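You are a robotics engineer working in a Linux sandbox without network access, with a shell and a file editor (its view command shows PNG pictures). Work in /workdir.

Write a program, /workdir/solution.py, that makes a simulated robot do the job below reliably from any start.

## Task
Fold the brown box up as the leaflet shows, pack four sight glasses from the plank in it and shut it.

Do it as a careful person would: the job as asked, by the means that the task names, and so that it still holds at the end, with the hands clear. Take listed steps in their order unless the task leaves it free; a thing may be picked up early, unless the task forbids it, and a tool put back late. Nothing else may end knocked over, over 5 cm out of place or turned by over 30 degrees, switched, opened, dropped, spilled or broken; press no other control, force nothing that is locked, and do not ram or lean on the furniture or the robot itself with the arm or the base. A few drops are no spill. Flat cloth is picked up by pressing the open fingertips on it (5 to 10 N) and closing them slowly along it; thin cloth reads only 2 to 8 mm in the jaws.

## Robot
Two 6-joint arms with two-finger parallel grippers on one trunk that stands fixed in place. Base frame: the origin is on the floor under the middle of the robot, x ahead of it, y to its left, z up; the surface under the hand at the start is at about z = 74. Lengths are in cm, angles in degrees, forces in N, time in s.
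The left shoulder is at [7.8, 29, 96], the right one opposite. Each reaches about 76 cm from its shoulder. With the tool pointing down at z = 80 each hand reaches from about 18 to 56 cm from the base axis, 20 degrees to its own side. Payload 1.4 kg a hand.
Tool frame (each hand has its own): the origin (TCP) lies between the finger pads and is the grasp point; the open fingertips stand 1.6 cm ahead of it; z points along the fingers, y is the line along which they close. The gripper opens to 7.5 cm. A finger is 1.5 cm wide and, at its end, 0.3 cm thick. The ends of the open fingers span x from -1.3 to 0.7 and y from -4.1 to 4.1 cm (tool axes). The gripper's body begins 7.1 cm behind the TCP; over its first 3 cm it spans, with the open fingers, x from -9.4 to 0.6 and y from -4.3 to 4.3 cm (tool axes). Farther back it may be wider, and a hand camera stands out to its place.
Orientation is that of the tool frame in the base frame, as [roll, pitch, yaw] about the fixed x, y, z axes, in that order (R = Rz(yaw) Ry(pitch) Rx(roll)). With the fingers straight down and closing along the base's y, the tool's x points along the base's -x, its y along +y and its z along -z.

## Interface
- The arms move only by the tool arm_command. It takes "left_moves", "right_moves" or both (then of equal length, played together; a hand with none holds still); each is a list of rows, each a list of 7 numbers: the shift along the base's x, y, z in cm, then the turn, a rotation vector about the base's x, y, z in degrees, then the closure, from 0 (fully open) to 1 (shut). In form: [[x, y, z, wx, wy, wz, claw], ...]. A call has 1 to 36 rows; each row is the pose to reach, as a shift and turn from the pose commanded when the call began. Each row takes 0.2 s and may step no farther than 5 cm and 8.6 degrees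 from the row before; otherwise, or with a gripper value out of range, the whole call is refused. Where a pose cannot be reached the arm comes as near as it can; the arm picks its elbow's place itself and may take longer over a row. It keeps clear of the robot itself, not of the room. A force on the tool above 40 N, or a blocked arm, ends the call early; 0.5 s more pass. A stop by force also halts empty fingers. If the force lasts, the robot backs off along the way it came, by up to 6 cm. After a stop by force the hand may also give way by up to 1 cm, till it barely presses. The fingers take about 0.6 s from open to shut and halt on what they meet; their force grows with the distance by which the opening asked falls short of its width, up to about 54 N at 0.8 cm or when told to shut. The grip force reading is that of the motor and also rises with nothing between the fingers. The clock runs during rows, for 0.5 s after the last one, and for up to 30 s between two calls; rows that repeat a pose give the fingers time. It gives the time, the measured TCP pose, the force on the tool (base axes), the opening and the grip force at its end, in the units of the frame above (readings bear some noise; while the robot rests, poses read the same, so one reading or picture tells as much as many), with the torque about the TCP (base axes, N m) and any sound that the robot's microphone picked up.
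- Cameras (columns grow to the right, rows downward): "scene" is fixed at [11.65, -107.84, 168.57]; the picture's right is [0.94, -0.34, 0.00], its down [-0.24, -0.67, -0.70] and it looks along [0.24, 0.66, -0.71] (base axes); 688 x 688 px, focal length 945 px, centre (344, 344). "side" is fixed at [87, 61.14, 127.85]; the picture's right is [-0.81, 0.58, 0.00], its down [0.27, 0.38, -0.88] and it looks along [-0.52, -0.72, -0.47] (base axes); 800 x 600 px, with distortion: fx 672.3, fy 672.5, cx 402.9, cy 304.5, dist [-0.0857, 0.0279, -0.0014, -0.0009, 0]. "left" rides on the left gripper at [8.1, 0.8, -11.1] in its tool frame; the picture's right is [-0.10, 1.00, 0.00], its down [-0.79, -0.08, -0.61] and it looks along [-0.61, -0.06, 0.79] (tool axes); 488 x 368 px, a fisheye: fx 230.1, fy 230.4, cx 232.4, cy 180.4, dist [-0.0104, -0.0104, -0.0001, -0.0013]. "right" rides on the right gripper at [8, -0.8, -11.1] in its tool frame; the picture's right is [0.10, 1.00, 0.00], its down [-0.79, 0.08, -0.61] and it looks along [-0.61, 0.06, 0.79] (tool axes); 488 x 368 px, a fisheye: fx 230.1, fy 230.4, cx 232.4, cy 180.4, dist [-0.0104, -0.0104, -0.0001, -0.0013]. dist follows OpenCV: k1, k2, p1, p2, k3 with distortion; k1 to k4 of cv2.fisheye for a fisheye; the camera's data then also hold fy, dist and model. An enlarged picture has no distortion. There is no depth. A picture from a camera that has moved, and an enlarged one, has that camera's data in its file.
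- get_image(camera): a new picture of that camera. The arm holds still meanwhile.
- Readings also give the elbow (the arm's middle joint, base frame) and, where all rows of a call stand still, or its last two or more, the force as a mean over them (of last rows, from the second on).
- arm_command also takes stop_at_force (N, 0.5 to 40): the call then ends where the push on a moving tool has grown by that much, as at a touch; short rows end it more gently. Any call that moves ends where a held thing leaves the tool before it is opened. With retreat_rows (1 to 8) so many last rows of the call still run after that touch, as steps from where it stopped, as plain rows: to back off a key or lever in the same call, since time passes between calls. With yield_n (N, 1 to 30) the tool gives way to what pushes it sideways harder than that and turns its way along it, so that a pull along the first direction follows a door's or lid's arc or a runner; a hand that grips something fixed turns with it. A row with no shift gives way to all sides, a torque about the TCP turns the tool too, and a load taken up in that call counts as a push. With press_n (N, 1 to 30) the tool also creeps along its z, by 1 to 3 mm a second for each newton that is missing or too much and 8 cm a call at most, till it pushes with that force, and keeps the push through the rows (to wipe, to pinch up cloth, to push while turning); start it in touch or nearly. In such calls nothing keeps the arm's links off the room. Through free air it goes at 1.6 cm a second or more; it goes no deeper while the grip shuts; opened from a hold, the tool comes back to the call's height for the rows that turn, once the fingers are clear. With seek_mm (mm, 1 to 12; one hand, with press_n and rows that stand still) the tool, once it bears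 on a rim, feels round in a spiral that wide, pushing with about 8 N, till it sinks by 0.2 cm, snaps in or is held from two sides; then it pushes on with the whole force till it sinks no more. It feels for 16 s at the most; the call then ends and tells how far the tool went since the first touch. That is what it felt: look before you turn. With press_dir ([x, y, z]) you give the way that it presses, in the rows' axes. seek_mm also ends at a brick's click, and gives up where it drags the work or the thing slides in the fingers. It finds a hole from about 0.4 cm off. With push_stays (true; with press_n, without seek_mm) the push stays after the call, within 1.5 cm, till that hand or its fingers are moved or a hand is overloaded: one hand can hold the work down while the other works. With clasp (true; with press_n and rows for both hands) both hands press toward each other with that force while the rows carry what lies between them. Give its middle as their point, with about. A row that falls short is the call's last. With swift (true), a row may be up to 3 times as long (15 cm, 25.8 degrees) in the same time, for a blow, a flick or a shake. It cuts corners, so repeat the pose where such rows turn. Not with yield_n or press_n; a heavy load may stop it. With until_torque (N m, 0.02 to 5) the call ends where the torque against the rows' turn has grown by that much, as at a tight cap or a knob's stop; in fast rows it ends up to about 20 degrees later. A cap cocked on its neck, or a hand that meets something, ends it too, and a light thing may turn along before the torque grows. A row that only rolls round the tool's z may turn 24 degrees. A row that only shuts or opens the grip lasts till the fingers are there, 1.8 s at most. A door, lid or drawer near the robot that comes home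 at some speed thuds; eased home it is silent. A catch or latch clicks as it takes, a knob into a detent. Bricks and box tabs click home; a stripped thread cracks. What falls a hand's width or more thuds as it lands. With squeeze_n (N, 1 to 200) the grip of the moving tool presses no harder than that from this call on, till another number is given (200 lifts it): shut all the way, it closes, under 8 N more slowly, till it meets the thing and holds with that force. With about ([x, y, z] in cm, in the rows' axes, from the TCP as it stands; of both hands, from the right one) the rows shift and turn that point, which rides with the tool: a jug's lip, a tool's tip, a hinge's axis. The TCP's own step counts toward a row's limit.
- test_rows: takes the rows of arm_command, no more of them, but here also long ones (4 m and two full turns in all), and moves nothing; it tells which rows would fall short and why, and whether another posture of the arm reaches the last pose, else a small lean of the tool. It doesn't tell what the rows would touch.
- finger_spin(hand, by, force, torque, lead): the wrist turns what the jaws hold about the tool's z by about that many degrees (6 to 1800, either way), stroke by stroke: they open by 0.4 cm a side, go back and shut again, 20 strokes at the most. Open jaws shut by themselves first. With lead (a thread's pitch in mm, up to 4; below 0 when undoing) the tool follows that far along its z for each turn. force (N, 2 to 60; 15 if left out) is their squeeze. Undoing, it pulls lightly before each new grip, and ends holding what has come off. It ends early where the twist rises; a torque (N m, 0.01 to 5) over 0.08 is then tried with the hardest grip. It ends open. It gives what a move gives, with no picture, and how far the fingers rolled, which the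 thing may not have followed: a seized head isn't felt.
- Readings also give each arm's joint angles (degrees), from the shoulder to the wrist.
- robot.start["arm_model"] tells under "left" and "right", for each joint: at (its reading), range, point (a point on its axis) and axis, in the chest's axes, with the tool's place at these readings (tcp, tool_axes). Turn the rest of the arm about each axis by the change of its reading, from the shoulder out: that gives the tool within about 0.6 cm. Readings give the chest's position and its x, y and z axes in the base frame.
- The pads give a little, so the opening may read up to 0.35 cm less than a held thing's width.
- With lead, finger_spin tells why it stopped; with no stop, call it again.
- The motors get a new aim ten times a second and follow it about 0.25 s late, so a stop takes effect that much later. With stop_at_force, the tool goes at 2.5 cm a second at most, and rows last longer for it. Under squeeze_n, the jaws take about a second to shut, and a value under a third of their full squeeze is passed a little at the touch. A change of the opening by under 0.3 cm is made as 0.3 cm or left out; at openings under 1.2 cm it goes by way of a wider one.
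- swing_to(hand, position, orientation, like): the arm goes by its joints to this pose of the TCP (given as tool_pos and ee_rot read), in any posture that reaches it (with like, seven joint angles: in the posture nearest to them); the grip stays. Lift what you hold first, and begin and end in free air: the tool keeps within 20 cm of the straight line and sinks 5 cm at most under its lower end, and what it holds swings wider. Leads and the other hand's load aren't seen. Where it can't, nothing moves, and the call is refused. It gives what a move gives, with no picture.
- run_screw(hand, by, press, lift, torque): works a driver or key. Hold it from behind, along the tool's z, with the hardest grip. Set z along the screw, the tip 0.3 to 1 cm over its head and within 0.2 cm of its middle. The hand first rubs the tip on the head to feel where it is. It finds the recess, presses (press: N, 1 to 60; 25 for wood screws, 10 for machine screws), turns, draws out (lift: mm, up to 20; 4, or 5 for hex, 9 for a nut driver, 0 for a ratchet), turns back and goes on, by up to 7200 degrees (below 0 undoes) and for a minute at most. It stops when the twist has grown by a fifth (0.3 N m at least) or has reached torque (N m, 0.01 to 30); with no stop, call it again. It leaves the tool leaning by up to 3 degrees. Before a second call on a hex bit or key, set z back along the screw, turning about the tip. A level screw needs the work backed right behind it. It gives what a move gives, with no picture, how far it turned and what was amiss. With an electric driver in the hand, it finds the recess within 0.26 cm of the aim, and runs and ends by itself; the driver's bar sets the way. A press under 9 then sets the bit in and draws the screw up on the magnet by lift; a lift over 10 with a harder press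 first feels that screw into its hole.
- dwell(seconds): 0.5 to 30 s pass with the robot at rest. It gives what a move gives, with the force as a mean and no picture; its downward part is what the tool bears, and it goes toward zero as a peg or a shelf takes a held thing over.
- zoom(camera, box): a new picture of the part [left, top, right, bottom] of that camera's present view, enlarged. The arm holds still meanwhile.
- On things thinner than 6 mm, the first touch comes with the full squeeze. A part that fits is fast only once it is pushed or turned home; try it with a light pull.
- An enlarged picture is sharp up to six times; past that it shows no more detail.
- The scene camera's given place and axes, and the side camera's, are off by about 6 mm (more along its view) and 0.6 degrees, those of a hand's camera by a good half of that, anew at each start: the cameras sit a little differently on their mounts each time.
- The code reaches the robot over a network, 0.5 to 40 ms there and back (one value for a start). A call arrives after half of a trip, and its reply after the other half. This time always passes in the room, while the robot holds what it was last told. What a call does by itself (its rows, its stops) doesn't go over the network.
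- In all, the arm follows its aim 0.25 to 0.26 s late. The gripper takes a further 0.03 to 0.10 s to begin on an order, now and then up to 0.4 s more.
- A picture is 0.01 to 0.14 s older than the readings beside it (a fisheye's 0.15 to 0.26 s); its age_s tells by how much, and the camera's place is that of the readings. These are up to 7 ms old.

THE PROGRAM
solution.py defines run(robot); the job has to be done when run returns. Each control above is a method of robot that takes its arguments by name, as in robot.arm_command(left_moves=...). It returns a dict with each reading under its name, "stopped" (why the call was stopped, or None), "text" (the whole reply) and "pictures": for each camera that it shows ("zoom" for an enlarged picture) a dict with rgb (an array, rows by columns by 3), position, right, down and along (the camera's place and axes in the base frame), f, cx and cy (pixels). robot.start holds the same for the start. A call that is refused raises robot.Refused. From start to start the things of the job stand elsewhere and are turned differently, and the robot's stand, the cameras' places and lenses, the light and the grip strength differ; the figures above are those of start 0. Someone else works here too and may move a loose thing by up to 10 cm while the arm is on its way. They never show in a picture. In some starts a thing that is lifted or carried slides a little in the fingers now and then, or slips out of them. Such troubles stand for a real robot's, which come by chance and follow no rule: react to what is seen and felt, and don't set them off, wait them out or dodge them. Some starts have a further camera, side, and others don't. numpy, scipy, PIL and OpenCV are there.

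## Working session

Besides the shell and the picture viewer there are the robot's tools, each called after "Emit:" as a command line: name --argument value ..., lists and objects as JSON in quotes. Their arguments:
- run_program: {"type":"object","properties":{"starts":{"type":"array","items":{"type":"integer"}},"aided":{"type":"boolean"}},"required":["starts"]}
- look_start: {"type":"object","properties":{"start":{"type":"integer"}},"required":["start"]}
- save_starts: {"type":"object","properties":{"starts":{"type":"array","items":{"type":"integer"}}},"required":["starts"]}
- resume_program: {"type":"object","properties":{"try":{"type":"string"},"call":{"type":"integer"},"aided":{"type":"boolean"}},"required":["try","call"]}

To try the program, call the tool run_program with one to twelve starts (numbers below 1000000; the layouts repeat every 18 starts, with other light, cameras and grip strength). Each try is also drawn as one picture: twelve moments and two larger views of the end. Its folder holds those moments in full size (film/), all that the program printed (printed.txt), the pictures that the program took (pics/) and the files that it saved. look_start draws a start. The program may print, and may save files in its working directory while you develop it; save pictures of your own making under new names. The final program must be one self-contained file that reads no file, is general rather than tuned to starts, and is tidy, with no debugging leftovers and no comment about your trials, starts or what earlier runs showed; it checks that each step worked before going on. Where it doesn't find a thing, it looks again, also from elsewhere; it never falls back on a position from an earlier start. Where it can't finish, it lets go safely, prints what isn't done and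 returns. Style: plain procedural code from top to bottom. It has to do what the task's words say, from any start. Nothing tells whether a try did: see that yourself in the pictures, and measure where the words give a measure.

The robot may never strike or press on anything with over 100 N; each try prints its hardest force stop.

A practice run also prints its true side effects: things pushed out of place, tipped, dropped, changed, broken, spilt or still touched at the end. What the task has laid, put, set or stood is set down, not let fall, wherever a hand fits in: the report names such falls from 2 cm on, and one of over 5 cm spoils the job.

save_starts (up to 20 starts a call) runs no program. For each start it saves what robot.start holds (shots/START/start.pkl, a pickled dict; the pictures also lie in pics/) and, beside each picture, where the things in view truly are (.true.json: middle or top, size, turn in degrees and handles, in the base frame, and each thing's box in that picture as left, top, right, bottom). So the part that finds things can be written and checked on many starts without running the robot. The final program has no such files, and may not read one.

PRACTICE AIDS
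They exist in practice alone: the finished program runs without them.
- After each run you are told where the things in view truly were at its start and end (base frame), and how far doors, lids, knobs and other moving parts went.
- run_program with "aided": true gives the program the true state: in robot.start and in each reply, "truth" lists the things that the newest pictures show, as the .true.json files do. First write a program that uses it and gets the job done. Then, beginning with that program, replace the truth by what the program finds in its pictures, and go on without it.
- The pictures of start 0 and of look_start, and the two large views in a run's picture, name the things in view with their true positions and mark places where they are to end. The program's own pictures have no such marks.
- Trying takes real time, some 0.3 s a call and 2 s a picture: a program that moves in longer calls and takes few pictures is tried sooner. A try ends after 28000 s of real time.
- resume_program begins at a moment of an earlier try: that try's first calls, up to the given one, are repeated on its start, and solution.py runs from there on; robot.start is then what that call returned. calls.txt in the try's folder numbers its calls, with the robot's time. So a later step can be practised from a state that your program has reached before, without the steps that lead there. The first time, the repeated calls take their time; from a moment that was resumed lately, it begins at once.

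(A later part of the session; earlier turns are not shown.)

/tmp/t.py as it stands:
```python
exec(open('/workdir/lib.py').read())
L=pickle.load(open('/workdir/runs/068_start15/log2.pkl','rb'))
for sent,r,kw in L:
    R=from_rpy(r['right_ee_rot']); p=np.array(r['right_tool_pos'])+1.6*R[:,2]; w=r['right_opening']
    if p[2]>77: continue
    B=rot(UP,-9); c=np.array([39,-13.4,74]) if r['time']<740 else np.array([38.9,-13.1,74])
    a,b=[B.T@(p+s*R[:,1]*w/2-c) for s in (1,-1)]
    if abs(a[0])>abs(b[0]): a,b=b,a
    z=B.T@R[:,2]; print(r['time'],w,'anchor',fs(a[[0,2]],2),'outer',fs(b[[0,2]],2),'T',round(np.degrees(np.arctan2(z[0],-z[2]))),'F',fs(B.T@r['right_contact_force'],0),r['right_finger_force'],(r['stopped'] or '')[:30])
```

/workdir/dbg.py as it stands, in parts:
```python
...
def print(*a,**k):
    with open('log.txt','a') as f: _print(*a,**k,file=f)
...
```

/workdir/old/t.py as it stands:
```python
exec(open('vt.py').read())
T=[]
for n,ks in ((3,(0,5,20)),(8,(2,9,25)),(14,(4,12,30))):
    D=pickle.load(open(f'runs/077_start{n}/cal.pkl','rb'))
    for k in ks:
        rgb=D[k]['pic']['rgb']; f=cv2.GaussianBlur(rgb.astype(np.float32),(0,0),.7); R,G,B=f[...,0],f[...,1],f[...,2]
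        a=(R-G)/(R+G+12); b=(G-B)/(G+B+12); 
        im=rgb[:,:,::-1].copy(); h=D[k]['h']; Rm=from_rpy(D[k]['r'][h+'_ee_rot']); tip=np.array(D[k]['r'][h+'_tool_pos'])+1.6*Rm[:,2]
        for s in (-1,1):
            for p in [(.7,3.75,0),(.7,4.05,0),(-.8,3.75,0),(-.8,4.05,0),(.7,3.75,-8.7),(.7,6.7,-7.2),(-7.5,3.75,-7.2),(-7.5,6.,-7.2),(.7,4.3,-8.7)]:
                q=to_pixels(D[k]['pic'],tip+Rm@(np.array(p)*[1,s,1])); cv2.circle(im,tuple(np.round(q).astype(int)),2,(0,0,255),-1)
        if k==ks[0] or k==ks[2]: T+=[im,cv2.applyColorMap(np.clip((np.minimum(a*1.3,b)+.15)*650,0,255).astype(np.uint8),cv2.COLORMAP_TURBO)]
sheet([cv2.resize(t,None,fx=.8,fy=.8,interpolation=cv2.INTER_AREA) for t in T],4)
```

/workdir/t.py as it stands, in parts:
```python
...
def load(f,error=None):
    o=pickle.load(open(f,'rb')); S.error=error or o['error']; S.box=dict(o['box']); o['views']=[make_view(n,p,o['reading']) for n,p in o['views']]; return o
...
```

View /workdir/view/a.png

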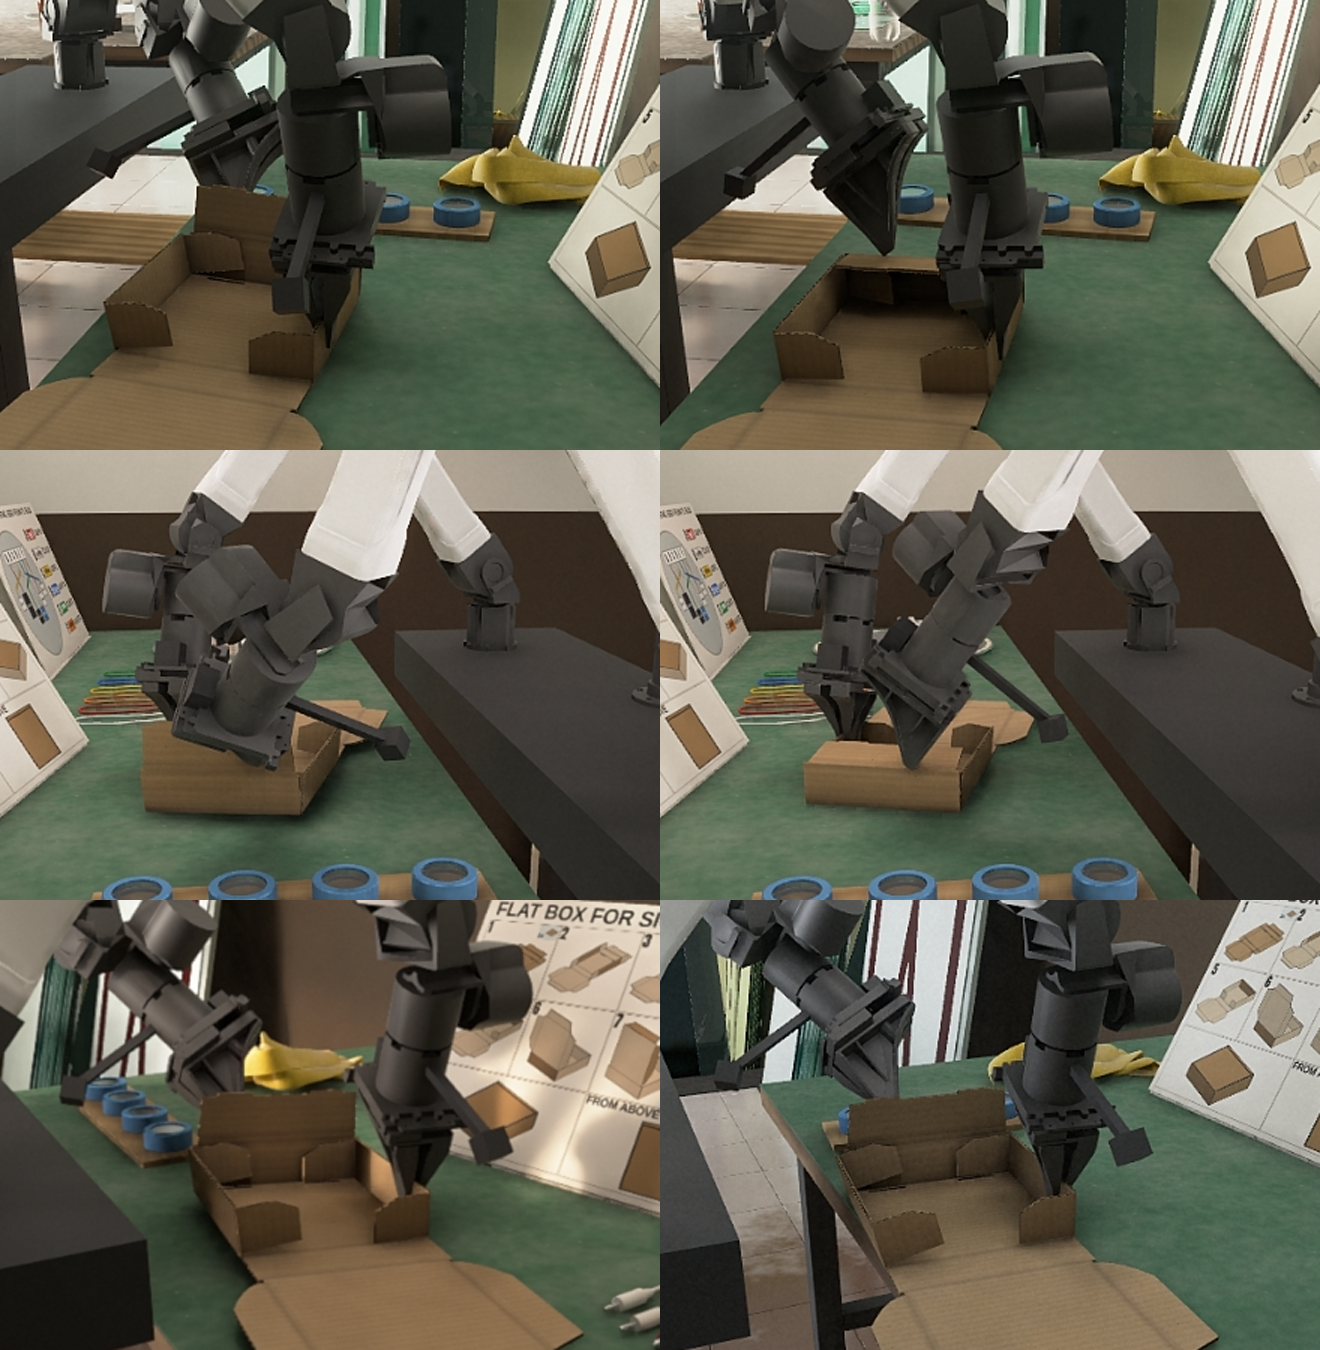

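```bash
cd /workdir && for s in 49 38 40; do echo "## $s"; grep -A12 -m1 -E "^== 90 " runs/103_start$s/log.txt | cut -c1-170;  grep -E "roll_front:131[0-9]" runs/103_start$s/trace.txt | head -10 | sed -E 's/succeeds:[0-9]+ //; s/make_front:[0-9]+ //' | cut -c1-175 ; done; for d in runs/103* runs/102*; do echo -n "$d "; grep -B3 -m1 -E "^== 90 " $d/log.txt | grep -E "pinch|== 90" | cut -c1-90 | tr '\n' ' '; echo; done
```

```text
## 49
== 90 #561 t738 box 38.1 -20.5 -5 (e 1.18 0.73 0.3) F 89 fr 90 top 6 in 4
   l -4.01 8.37 7.37 |e -0.0 -0.3 0.4 |r -1 -1 -0 |F 0 1 0 | 0.0 41.8
   STOP 565 stopped in row 3 (left hand): the held thing left the tool;  succeeds:1774 make_front:1362 roll_front:1314
   STOP 567 stopped in row 1 (left hand): the held thing left the tool;  succeeds:1774 make_front:1362 roll_front:1314
   STOP 568 stopped in row 1 (left hand): the held thing left the tool;  succeeds:1774 make_front:1362 roll_front:1314
== shut #571 t751 box 38.1 -20.4 -5 (e 1.18 0.63 0.3) N 87 top 57 in 122
   l -3.48 8.22 1.43 |e 0.5 -0.1 0.0 |r 0 -2 -0 |F 1 -4 -0 | 0.84 39.4
== see click_tabs:1333 #581 t763 box 39.1 -14.6 -5 tilt 2 top 58(75) in 121(105)
   SHORT right hand out of reach, approached as far as the arm can row 23 (row 23: the arm would meet the other arm; short by 0.6 cm and 1.0 degrees) succeeds:1774 make_f
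== sq 15 #602 t790 box 38.9 -14.2 -6 (e 1.09 0.19 2.3) Ffe 90 top 72 in 108
   r 6.20 7.65 4.58 |e -0.2 -0.1 -0.2 |r -1 0 0 |F 2 1 16 | 0.0 35.0
   heard click, click succeeds:1774 make_front:1363 click_tabs:1343
== sq 40 #605 t793 box 38.8 -14.2 -6 (e 1.19 0.19 2.3) top 80 in 100
560 arm_command roll_front:1310 l 35.1 -11.0 82.6 F 0 1 0 w 0.0 g 41.8 | r 45.8 -25.6 76.7 F 1 -2 2 w 0.2 g 55.8
561 get_image roll_front:1311 peek:1828 
562 arm_command roll_front:1312 l 35.2 -12.5 81.3 F -1 4 4 w 5.28 g 0.2 | r 45.9 -25.6 76.7 F 1 -2 0 w 0.2 g 55.8
563 arm_command roll_front:1314 l 35.1 -13.1 80.1 F -1 1 6 w 5.28 g 1.0 | r 45.9 -25.6 76.7 F 2 -1 1 w 0.2 g 55.2
564 arm_command roll_front:1314 l 35.1 -13.5 79.1 F -1 3 5 w 4.36 g 0.3 | r 45.9 -25.6 76.7 F 1 -1 0 w 0.2 g 56.4
565 arm_command roll_front:1314 l 35.3 -13.3 78.8 F -3 1 5 w 3.32 g 2.4 | r 45.9 -25.6 76.6 F -0 -1 0 w 0.2 g 55.8
566 arm_command roll_front:1314 l 35.1 -13.3 78.3 F -0 1 9 w 3.32 g 2.5 | r 45.9 -25.6 76.6 F 1 -0 -0 w 0.2 g 56.0
567 arm_command roll_front:1314 l 35.3 -12.8 77.6 F 0 -1 3 w 2.22 g 3.8 | r 45.9 -25.6 76.6 F -0 -0 -1 w 0.2 g 56.1
568 arm_command roll_front:1314 l 35.3 -12.9 77.7 F -0 1 0 w 2.28 g 3.0 | r 45.9 -25.6 76.6 F 1 -0 0 w 0.2 g 56.0
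569 arm_command roll_front:1314 l 35.1 -12.9 77.5 F 0 0 6 w 2.26 g 0.8 | r 45.9 -25.6 76.6 F -0 1 -1 w 0.2 g 55.6
## 38
== 90 #513 t686 box 38.3 -17.3 -4 tilt 1 F 89 fr 91 top 5 in 3
   l -4.30 8.64 6.85 |e -0.3 -0.0 -0.2 |r -0 0 -0 |F -2 4 1 | 0.0 27.6
== shut #520 t696 box 38.6 -17.4 -5 tilt 1 N 89 top 68 in 112
   l -3.62 8.24 1.32 |e 0.4 -0.1 -0.1 |r -0 -1 0 |F 0 -3 4 | 0.88 23.7
== see click_tabs:1333 #528 t708 box 38.8 -13.7 -5 tilt 1 top 68(75) in 112(105)
== sq 15 #543 t730 box 38.5 -13.2 -7 (e 0.35 -0.60 1.0) top 74 in 107
   r 6.56 7.86 4.49 |e -0.3 0.1 -0.1 |r -0 1 -0 |F 0 0 18 | 0.0 35.3
   heard click, click succeeds:1774 make_front:1363 click_tabs:1342
== sq 40 #546 t733 box 38.5 -13.2 -7 (e 0.35 -0.60 1.0) top 85 in 95
   r 6.55 7.86 4.39 |e -0.3 0.1 -0.2 |r 0 1 -0 |F 1 0 17 | 0.0 34.9
== sunk #551 t742 box 38.5 -13.2 -7 (e 0.35 -0.60 1.0) top 91 in 90
   r 6.58 7.84 4.23 |e 0.1 -0.0 -0.0 |r -0 -0 -0 |F -0 0 22 | 0.0 35.1
-- make_front done #556 t758 cpu 7
512 arm_command roll_front:1310 l 34.7 -7.2 81.7 F -1 4 1 w 0.0 g 27.6 | r 45.7 -22.8 76.8 F 2 -2 3 w 0.22 g 51.1
513 get_image roll_front:1311 peek:1828 
514 arm_command roll_front:1312 l 34.9 -8.3 80.2 F -2 4 4 w 5.26 g 0.4 | r 45.8 -22.9 76.8 F 1 -1 1 w 0.22 g 51.0
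515 arm_command roll_front:1314 l 34.9 -8.8 79.0 F -3 5 8 w 5.26 g 0.1 | r 45.8 -22.9 76.8 F 1 -2 1 w 0.22 g 50.9
516 arm_command roll_front:1314 l 34.9 -9.8 78.2 F -1 1 4 w 4.32 g 0.6 | r 45.8 -22.9 76.8 F 1 -0 0 w 0.22 g 51.2
517 arm_command roll_front:1314 l 34.9 -9.7 77.0 F -0 2 5 w 3.37 g 0.7 | r 45.7 -22.9 76.8 F -0 -1 1 w 0.22 g 51.0
518 arm_command roll_front:1314 l 34.9 -9.2 76.4 F 2 0 4 w 2.42 g 1.4 | r 45.8 -22.9 76.8 F 0 -1 0 w 0.22 g 50.7
519 arm_command roll_front:1315 l 35.4 -8.6 76.5 F 0 -3 4 w 0.88 g 23.7 | r 45.9 -23.0 76.8 F 0 -2 -0 w 0.22 g 51.0
520 get_image roll_front:1316 peek:1828 
521 arm_command roll_front:1319 let_go:375 l 35.4 -8.6 76.5 F 1 -3 4 w 0.86 g 23.7 | r 45.8 -23.0 76.7 F 2 -0 -1 w 4.0 g 0.0
## 40
== 90 #640 t839 box 37.5 -25.2 2 (e 0.27 0.40 -1.5) F 91 fr 88 top 5 in 3
   l -4.26 8.53 7.02 |e -0.3 -0.1 0.0 |r -0 0 -0 |F -0 3 1 | 0.0 43.4
== shut #647 t848 box 37.6 -25.3 2 (e 0.17 0.50 -1.5) N 88 top 69 in 111
   l -3.72 8.00 1.74 |e 0.3 -0.3 0.3 |r -1 -1 0 |F 2 -5 9 | 0.85 55.1
== see click_tabs:1333 #657 t864 box 39.4 -16.3 -4 (e -0.25 0.46 -1.0)
   SHORT right hand out of reach, approached as far as the arm can row 26 (row 26: the arm would meet the other arm; short by 0.7 cm and 0.0 degrees) succeeds:1774 make_f
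   heard click, click succeeds:1774 make_front:1363 click_tabs:1342
== sq 15 #672 t887 box 38.9 -15.7 -8 (e 0.25 -0.14 3.0) top 89 in 92
   r 6.34 8.13 4.68 |e -0.0 0.2 -0.2 |r 1 0 0 |F -1 -1 17 | 0.0 39.9
== sunk #678 t895 box 38.9 -15.7 -8 (e 0.25 -0.14 3.0)
   r 6.25 7.98 4.56 |e -0.0 -0.2 -0.1 |r -0 0 -0 |F 0 0 22 | 0.0 39.8
-- make_front done #683 t912 cpu 8
== see approach:1008 #688 t917 box 38.8 -15.8 -7 (e 0.25 0.39 -1.0)
639 arm_command roll_front:1310 l 33.1 -15.4 81.7 F -0 3 1 w 0.0 g 43.4 | r 45.7 -29.4 76.5 F 1 -2 3 w 0.21 g 60.0
640 get_image roll_front:1311 peek:1828 
641 arm_command roll_front:1312 l 33.2 -16.9 80.5 F -1 4 4 w 5.26 g 0.4 | r 45.8 -29.3 76.5 F 2 -2 1 w 0.21 g 59.2
642 arm_command roll_front:1314 l 33.3 -17.4 79.3 F -2 5 6 w 5.28 g 0.6 | r 45.8 -29.3 76.5 F 2 -3 1 w 0.21 g 59.0
643 arm_command roll_front:1314 l 33.3 -17.9 78.2 F 1 1 4 w 4.26 g 1.4 | r 45.8 -29.3 76.5 F 0 -2 1 w 0.21 g 59.3
644 arm_command roll_front:1314 l 33.3 -17.9 77.4 F -2 4 5 w 3.29 g 1.7 | r 45.8 -29.4 76.5 F -0 -1 0 w 0.21 g 59.1
645 arm_command roll_front:1314 l 33.3 -17.5 77.0 F -3 5 8 w 2.35 g 2.6 | r 45.8 -29.4 76.5 F 1 -1 2 w 0.21 g 58.7
646 arm_command roll_front:1315 l 33.5 -16.8 77.0 F 2 -4 9 w 0.85 g 55.1 | r 45.8 -29.4 76.5 F -1 -0 2 w 0.21 g 59.3
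647 get_image roll_front:1316 peek:1828 
648 arm_command roll_front:1319 let_go:375 l 33.5 -16.8 77.0 F 1 -4 8 w 0.85 g 54.6 | r 45.9 -29.2 76.4 F 1 -1 -0 w 4.0 g 0.0
runs/103_start36   pinch r 8.36 -3.88 1.19 |e -0.2 0.1 -0.2 |r 0 0 0 |F -1 -0 -0 | 0.21 53.7 == 90 #453 t635 box 37.9 -19.7 -8 tilt 4 F 92 fr 91 top 3 
runs/103_start38   pinch r 8.51 -4.13 1.25 |e -0.1 -0.1 -0.1 |r -0 0 -1 |F 3 0 0 | 0.22 50.7 == 90 #513 t686 box 38.3 -17.3 -4 tilt 1 F 89 fr 91 top 5 in 3 
runs/103_start40   pinch r 8.68 -3.91 1.32 |e 0.1 0.1 -0.1 |r 0 -0 -0 |F 3 0 3 | 0.2 59.0 == 90 #640 t839 box 37.5 -25.2 2 (e 0.27 0.40 -1.5) F 91 fr 88 top 5 in 3 
runs/103_start41   pinch r 8.28 -3.94 1.32 |e -0.0 0.1 -0.1 |r 0 0 -0 |F -1 -0 2 | 0.23 50.4 == 90 #576 t768 box 38.0 -13.0 -19 tilt 3 F 92 Nfe 90 fr 90 bk 3 
runs/103_start42   pinch r 8.51 -3.97 1.44 |e -0.1 0.0 0.0 |r -0 0 -1 |F -4 -1 1 | 0.19 59.8 == 90 #681 t915 box 38.8 -15.8 -4 tilt 4 F 92 fr 91 bk 3 
runs/103_start43   pinch r 8.39 -4.00 1.38 |e -0.0 -0.0 -0.0 |r -0 0 0 |F 3 0 1 | 0.21 54.1 == 90 #639 t824 box 36.2 -19.6 -4 tilt 1 F 88 Nfe 89 fr 88 top 6 in 4 
runs/103_start45   pinch r 8.44 -4.01 1.32 |e -0.2 -0.0 -0.1 |r -0 0 -0 |F 2 -0 -0 | 0.19 56.9 == 90 #655 t859 box 37.8 -20.7 -3 tilt 1 F 89 fr 91 top 6 in 4 
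runs/103_start46   pinch r 8.49 -3.97 1.35 |e 0.0 0.0 -0.1 |r -0 0 0 |F -2 1 2 | 0.21 53.3 == 90 #495 t708 box 39.3 -19.8 4 (e -0.06 0.61 -0.9) F 90 fr 86 top 4 in 3 bk 4 
runs/103_start47   pinch r 8.58 -3.95 1.23 |e 0.0 0.0 -0.2 |r -0 0 0 |F -3 0 1 | 0.18 57.9 == 90 #658 t858 box 36.4 -19.6 -1 (e 1.15 -0.16 -1.9) F 90 fr 91 top 6 in 4 
runs/103_start48   pinch r 8.46 -3.88 1.24 |e -0.1 0.1 -0.2 |r 0 -0 0 |F 1 0 1 | 0.22 51.3 == 90 #410 t593 box 38.6 -20.9 3 (e 0.82 -0.07 -1.5) F 89 fr 89 top 4 
runs/103_start49   pinch r 8.56 -4.03 1.31 |e -0.0 -0.0 -0.1 |r 0 -0 0 |F -3 1 0 | 0.2 56.3 == 90 #561 t738 box 38.1 -20.5 -5 (e 1.18 0.73 0.3) F 89 fr 90 top 6 in 4 
runs/103_start50   pinch r 8.53 -3.95 1.22 |e -0.1 0.1 -0.2 |r 0 0 0 |F 1 -0 0 | 0.2 57.9 == 90 #528 t716 box 39.0 -14.2 -8 (e 0.51 -0.09 -1.0) F 89 Ffe 99 Nfe 94 fr 91 top 8 in 6 
runs/102_start18   pinch r 8.52 -4.06 1.32 |e -0.1 -0.1 -0.1 |r 0 0 -0 |F -4 -0 2 | 0.2 53.6 == 90 #618 t826 box 39.7 -19.5 -14 (e 0.49 -0.54 -0.9) F 90 N 76 Ffe 95 Nfe 92 fr 91 top 7 
runs/102_start19   pinch r 8.41 -4.05 1.20 |e -0.1 -0.1 -0.2 |r -0 0 0 |F -4 -0 0 | 0.23 52.4 == 90 #485 t660 box 39.2 -18.1 -2 (e 0.01 0.29 -1.8) F 90 Nfe 91 fr 91 top 5 in 3 
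runs/102_start20   pinch r 8.32 -3.99 1.47 |e -0.1 0.0 0.1 |r 0 0 0 |F 2 1 2 | 0.22 51.4 == 90 #528 t721 box 38.4 -17.5 -3 tilt 2 F 92 N 76 Nfe 89 fr 88 
runs/102_start21   pinch r 8.40 -4.06 1.26 |e -0.1 -0.1 -0.1 |r -0 0 0 |F -4 -0 2 | 0.21 57.3 == 90 #595 t762 box 38.2 -17.4 -5 (e 1.12 -1.14 -1.1) F 88 N 75 Ffe 90 Nfe 90 fr 90 top 4  
runs/102_start23   pinch r 8.55 -4.03 1.32 |e 0.1 -0.0 -0.1 |r 0 -0 -0 |F 1 -0 4 | 0.2 51.3 == 90 #523 t727 box 38.0 -14.7 -19 tilt 4 F 92 Ffe 90 Nfe 90 fr 91 top 3 
runs/102_start24   pinch r 8.23 -3.98 1.29 |e -0.3 0.0 -0.1 |r -0 1 1 |F -3 -1 0 | 0.21 59.9 == 90 #743 t979 box 38.4 -17.7 -2 (e 0.43 0.60 -1.5) F 90 N 68 Ffe 90 Nfe 93 fr 91 top 9 i 
runs/102_start26   pinch r 8.60 -3.84 1.46 |e -0.0 0.2 0.1 |r 0 0 0 |F -3 -0 0 | 0.21 52.6 == 90 #557 t779 box 40.8 -17.8 -3 (e 0.10 -0.73 -1.2) F 90 N 70 Ffe 90 Nfe 93 fr 91 top 10 
runs/102_start31 
runs/102_start32 
runs/102_start33   pinch r 8.49 -3.95 1.32 |e 0.0 0.1 -0.1 |r -0 -0 0 |F -2 0 2 | 0.23 53.0 == 90 #573 t752 box 38.3 -18.3 -4 (e 0.44 -0.06 -1.6) F 89 N 76 Ffe 90 Nfe 91 fr 91 top 7  
runs/102_start34   pinch r 8.73 -3.96 1.26 |e 0.1 0.0 -0.1 |r 0 0 0 |F -4 0 2 | 0.22 51.9 == 90 #735 t972 box 38.9 -26.4 0 (e -0.05 0.53 -1.3) F 90 N 70 Nfe 91 fr 91 top 4 
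runs/102_start35   pinch r 8.49 -3.91 1.38 |e -0.1 0.1 -0.0 |r 1 0 -0 |F -4 -0 1 | 0.23 41.1 == 90 #535 t716 box 39.5 -16.9 1 (e 0.21 0.10 -1.5) F 89 N 80 Nfe 88 fr 83 top 5 in 4 
```

```bash
cd /workdir && cat z11.py | head -40; cat z10.py | head -50; python3 - <<'E'
import json,glob
for n in range(18):
    G=set();P=None
    for f in glob.glob(f'shots/{n}/pics/*.true.json'):
        for t in json.load(open(f))['things']:
            if t['name']=='sight glass': G.add(tuple(t['centre'][:2]))
    print(n,len(G),sorted(G))
E
```

```text
exec(open('/workdir/t.py').read())
def peaks(view, floor):
    xs, ys = np.arange(10, 75, .15), np.arange(-45, 50, .15)
    grid = np.stack(np.meshgrid(xs, ys, TABLE + floor + GLASS_HEIGHT, indexing='ij'), -1)[:, :, 0]
    r = np.hypot(*np.mgrid[-22:23, -22:23]) * .15
    ring, rest = np.abs(r - GLASS_RADIUS + .3) < .25, (np.abs(r - GLASS_RADIUS - .4) < .25) | (r < 1.3)
    kernel = np.float32(ring / ring.sum() - rest / rest.sum()); im=sample(view['blue'], to_pixels(view, view['camera'], grid))
    score = cv2.filter2D(im, -1, kernel); out=[]
    while score.max() > .05:
        m = grid[np.unravel_index(np.argmax(score), score.shape)]
        around=sample(view['blue'],to_pixels(view,view['camera'],m+CIRCLE*(GLASS_RADIUS-.3)))
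        out.append((m,score.max(),(around>.1).mean())); score[norm(grid - m) < 1.8 * GLASS_RADIUS] = 0
    return out
rows={}
for f in sorted(glob.glob('runs/10[23]_*/look*.pkl')):
    o=pickle.load(open(f,'rb'))
    if 'survey_gl' in o['where'] and len(o['views'])==2 or 'glass_near' in o['where']:
        o=restore(f); v=o['views'][0]; G=np.array([g['centre'] for g in o['glasses']] or [[0,0,0]])
        kind='near' if 'glass_near' in o['where'] else 'box'
        for m,s,c in peaks(v,CARD if kind=='box' else PLANK_HEIGHT):
            if kind=='box' and np.abs(in_box_frame(m)[0,:2]).max()>8: continue
            if kind=='near' and norm(m-v['camera'][0])>32: continue
            real=norm(G[:,:2]-m[:2]).min()<2
            rows.setdefault((kind,real),[]).append((s,c))
for k,r in rows.items():
    r=np.array(r); print(k,len(r),'score',np.percentile(r[:,0],[0,3,10,50,90,100]).round(2),'cover',np.percentile(r[:,1],[0,3,10,50,90,100]).round(2))
exec(open('/workdir/t.py').read())
for run,n,g in (('103_start50',723,(21.5,14.1)),('103_start43',843,(21.6,7.3)),('103_start41',None,(22.9,15.8)),('102_start32',None,(21.5,14.1)),('102_start23',None,(22.9,15.8))):
    f=f'runs/{run}/look{n:04d}.pkl' if n else sorted(glob.glob(f'runs/{run}/look*'))[-1]
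    restore(f)
    if not n: S.box.update({name: 90. for name in PANELS if name.endswith(' ear') or name in ('far','near','front','top','inner')},x=38,y=-12,psi=-10,z=0,pitch=0,roll=0,back=24,lid=0)
    foot=np.array([*g,74.8]); goal=point(-3.3,3.1,CARD); offs=np.arange(-120,121,10); o=[]
    for hand in HANDS:
        for lean in (-20,-10,0,12,22,32,42,52):
            r=[]
            for p in (foot,goal):
                R = rot(UP, outward(hand, p) + offs) @ tool(180, (0, lean))
                q = np.array([motors_for(hand, p + (GRASP_HEIGHT + h) * UP, R) for h in (0, 7)]); rr=reach_room(hand,q).min(0); r.append((rr.max(),offs[rr.argmax()]))
            o.append(f'{hand[0]}{lean}:{r[0][0]:.1f}@{r[0][1]}/{r[1][0]:.0f}')
    h,R,R2=way_of_carrying(foot,goal,[]); q=motors_for(h,foot+.55*UP,R)
    print(run,h,R[:,2].round(2),reach_room(h,q).round(1),fs(q,0),'|',*o)
0 4 [(33.9, 29.6), (34.0, 5.6), (34.0, 13.6), (34.0, 21.6)]
1 4 [(31.3, 10.9), (39.3, 10.6), (47.3, 10.3), (55.3, 10.1)]
2 4 [(32.2, 11.9), (40.2, 11.4), (48.2, 10.9), (56.2, 10.3)]
3 4 [(26.7, 10.0), (34.7, 9.8), (42.7, 9.6), (50.7, 9.3)]
4 4 [(32.7, -0.4), (40.7, -0.6), (48.7, -0.7), (56.7, -0.9)]
5 4 [(22.9, 15.8), (30.9, 15.9), (38.9, 15.9), (46.9, 16.0)]
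6 4 [(31.7, 15.8), (39.6, 15.2), (47.6, 14.6), (55.6, 14.0)]
7 4 [(21.6, 7.3), (29.6, 6.7), (37.6, 6.1), (45.6, 5.4)]
8 4 [(33.0, 16.3), (41.0, 15.8), (49.0, 15.3), (57.0, 14.8)]
9 4 [(28.9, 4.0), (36.9, 3.8), (44.8, 3.6), (52.8, 3.3)]
10 4 [(30.7, 4.9), (38.7, 5.1), (46.7, 5.2), (54.7, 5.3)]
11 4 [(27.2, 6.8), (35.1, 5.9), (43.1, 5.1), (51.0, 4.2)]
12 4 [(33.4, 3.4), (41.4, 3.6), (49.4, 3.8), (57.4, 4.0)]
13 4 [(36.8, 5.1), (44.7, 4.4), (52.7, 3.6), (60.7, 2.9)]
14 4 [(21.5, 14.1), (29.5, 14.3), (37.5, 14.5), (45.5, 14.7)]
15 4 [(32.5, 8.7), (40.5, 8.7), (48.5, 8.7), (56.5, 8.7)]
16 4 [(30.8, -0.5), (38.8, -0.3), (46.7, 0.0), (54.7, 0.2)]
17 4 [(36.5, 9.2), (44.5, 9.4), (52.5, 9.5), (60.5, 9.7)]
```

```bash
cd /workdir && cat ed.py dd.sh dry_extra.py; sed -n 1,200p dry.py | cut -c1-200 | head -70; cat sm.py
```

```text
def sub(f,a,b):
    s=open('/workdir/'+f).read(); assert s.count(a)==1,(f,s.count(a),a); open('/workdir/'+f,'w').write(s.replace(a,b))
def between(f,a,b,new):
    """replace from the start of a up to the start of b"""
    s=open('/workdir/'+f).read(); assert s.count(a)==1,(f,s.count(a),a); i=s.index(a); j=s.index(b,i+1) if b else len(s); open('/workdir/'+f,'w').write(s[:i]+new+s[j:])
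#!/bin/bash
export OMP_NUM_THREADS=1 OPENBLAS_NUM_THREADS=1; cd /workdir; s=$1; shift; n=$#; a="${@:1:$((n/2))}"; b="${@:$((n/2+1))}"
python3 dry.py "$s" $a > /tmp/d1 2>&1 & python3 dry.py "$s" $b > /tmp/d2 2>&1; wait; cat /tmp/d1 /tmp/d2 | cut -c1-330 | awk '/^ /{k=$1 $4; if(s[k]++<1) print; next} {delete s; print}'
def glass_truth(*a): pass
def glass_near(hand,foot): return foot
def holds_glass(h): return True
def survey_glasses():
    G=sorted(map(np.array,{tuple(t['centre']) for f in glob.glob(f'shots/{n}/pics/*.true.json') for t in json.load(open(f))['things'] if t['name']=='sight glass'}),key=lambda g:norm(g-BASE['left']))
    k=S.k=getattr(S,'k',-1)%5+1 if getattr(S,'k',-1)>=0 and S.k<4 else 0
    watch('left', point(0, 6, 2), (110, 125, 140, 95), (65, 55), (36, 42)); park('left')
    return [point(*p,1.3) for p in PLACES[:k]],G[k:] or G[:1]
def skip():
    S.box.update({name: 90. for name in PANELS if 'ear' in name or name in ('far','near','front','top','inner')}); S.box.update(free_place(max(38,S.edge+11),-12,-8)); S.box.update({'far wing':95,'near wing':95,'tuck':55,'back':24}); stand_by('left'); stand_by('right')
def walls():
    S.box.update(near=80.,far=80.); S.box.update(free_place(max(42, S.edge + 10), -18, -6)); stand_by('left')
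def probe():
    for a in (30,45,60,75,90,105):

        out.append(str(a)+':'+' '.join(fs(reach_room('right',motors_for('right',*tip_poses([spot(0,v,z,tool(a+90,(a,lean)),w=0.) for v,z in ((-35,10),(-33,2.2),(-27.5,2.2),(-23,10))]))),0)+',' for lean in (55,48,40)))
"""dry.py 'steps' starts... : kinematic dry run"""
exec(open('/workdir/t.py').read())
import traceback
def fs(v,n=1): return ' '.join(f'{x:.{n}f}' for x in v)
def where(): return ' '.join(f'{f.name}:{f.lineno}' for f in traceback.extract_stack() if f.filename[:2] in ('p4','p5','p6','p7'))
worst={}
class Fake:
    class Refused(Exception): pass
    def __init__(s,start): s.start=start; s.r={k:v for k,v in start.items() if k not in ('pictures','arm_model')}; s.r['stopped']=None
    def arm_command(s,**k):
        q={}
        for h in HANDS:
            p,R=read_pose(h,s.r); m=k.get(h+'_moves')
            if not m: continue
            m=np.array(m); Rs=from_rotvec(m[:,3:6])@R; tcp=p-1.6*R[:,2]+m[:,:3]; q[h]=solve(h,tcp+1.6*Rs[...,2],Rs,0)
            s.r[h+'_tool_pos']=list(tcp[-1]); s.r[h+'_ee_rot']=list(Rotation.from_matrix(Rs[-1]).as_euler('xyz',degrees=True)); s.r[h+'_opening']=max(OPEN*(1-m[-1,6]),.5); s.r[h+'_finger_force']=0
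            w=where(); a=worst.setdefault((w,h),[9,9,0]); rr=reach_room(h,q[h]); a[2]=q[h][np.argmin(rr)] if rr.min()<a[0] else a[2]; a[0]=min(a[0],rr.min()); a[1]=min(a[1],arm_gap(h,q[h],OPEN*(1-m[:,
        return dict(s.r)
    def dwell(s,**k): return dict(s.r)
def see(*a,**k): return []
def flap_angle(v,n): return S.box[n]
def peek(*a): pass
def show(*a): pass
def touch_down(hand,z): move(hand,dict(p=S.aim[hand]['p']-UP))
def press(hand,n,tries=0): move(hand,dict(F=n*UP)); S.heard+='click click'*(n==19)
def trim(*a): pass
def keep_pressing(hand,n): return n*UP
def load_centre(h): return ZERO
_pw,_bw=prise_wall,bend_wall
def prise_wall(s,e): _pw(s,e); S.box[SIDES[s]]=15; S.box['x']-=s
def bend_wall(s,e,d): _bw(s,e,d); S.box[SIDES[s]]+=33; S.box['x']-=s
_print=print
exec(open('dry_extra.py').read())
for n in sys.argv[2:]:
    st,th=shot(n); t=th['brown box']; S.error={n:np.zeros(15) for n in (*HANDS,'scene','side')}
    views=[make_view(k,p,st) for k,p in st['pictures'].items()]
    begin(Fake(st)); S.box.update(x=t['centre'][0],y=t['centre'][1],z=0.,psi=t['yaw']%360-180); map_table(views); TH=th
    real=glob.glob(f'runs/*_start{n}/cp*calibrate*')
    if real: s=pickle.load(open(sorted(real)[-1],'rb'))[0]; S.clear,S.edge=s['clear'],s['edge']
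    else:
        cells=np.stack([*np.indices(MAP_SHAPE)*MAP_STEP+MAP_ORIGIN[:,None,None]],-1); gl=[t['centre'][:2] for f in glob.glob(f'shots/{n}/pics/*.true.json') for t in json.load(open(f))['things'] if t['
        pl=[t['centre'][:2] for f in glob.glob(f'shots/{n}/pics/*.true.json') for t in json.load(open(f))['things'] if 'plug' in t['name']]
        d=cdist(cells.reshape(-1,2),gl).min(1)-4.5
        if pl: d=np.minimum(d,cdist(cells.reshape(-1,2),pl).min(1)-1)
        d=np.minimum(d,S.edge+39-cells[...,0].ravel())
        S.clear=np.float32(d.clip(0).reshape(MAP_SHAPE))
    worst.clear(); out=[]; print=lambda *a,**k:out.extend(a) if type(a[0])==str and a[0] in FLAPS else 0
    park('right')
    for step in sys.argv[1].split(';'):
        try: exec(step)
        except Trouble as e: out.append(f'TROUBLE {e} {[f"{f.name}:{f.lineno}" for f in traceback.extract_tb(e.__traceback__)][2:]}'); break
        out.append(fs([S.box[k] for k in ('x','y','psi')],0)+' |')
    print=_print; print(n,'edge',S.edge,*out)
    for (w,h),a in worst.items():
        if a[0]<1.5 or a[1]<.8: print('     ',h[0],fs(a[:2]),w,'q',fs(a[2],0))
#!/usr/bin/env python3
"""compact summary of runs"""
import sys,glob,re
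for d in sorted(glob.glob(f'/workdir/runs/{sys.argv[1]}*'),key=lambda s:(s.split('_start')[0],int(re.sub(r'\D','',s.split('_start')[1]) or 0))):
    L=open(d+'/log.txt').read().splitlines(); o=[]; st={}
    for l in L:
        if l.startswith('==') or '== ' in l:
            for a,v in re.findall(r' (F|N|Ffe|Nfe|Fbe|Nbe|fr|top|in|bk|lid|tk|Fw|Nw) (-?\d+)',l.split('==')[1]): st[a]=v
        if l.startswith('prise'): o.append('p')
        elif l.startswith('bend'): o.append('b')
        elif 'STOP' in l: o.append('[STOP'+l.split()[1]+' '+l.split()[-1]+']')
        elif 'SHORT' in l: o.append('[SHORT '+l.split()[-1]+']')
        elif 'heard' in l: o.append('('+re.sub(r' \w+:\d+','',l.split('heard ')[1])[:30]+')')
        elif l.startswith('-- '): o.append(' '+l[3:8]+'@'+l.split('#')[1].split()[0]+' ')
        elif 'see drag' in l: o.append('d')
        elif 'glass error' in l: o.append('g')
        elif l.startswith('TROUBLE') or l.startswith('Trouble'): o.append(' !!'+l[:170].replace("'",'')+' ')
    print(d.split('/')[-1],''.join(o),'|',' '.join(f'{a}{v}' for a,v in st.items()))
```

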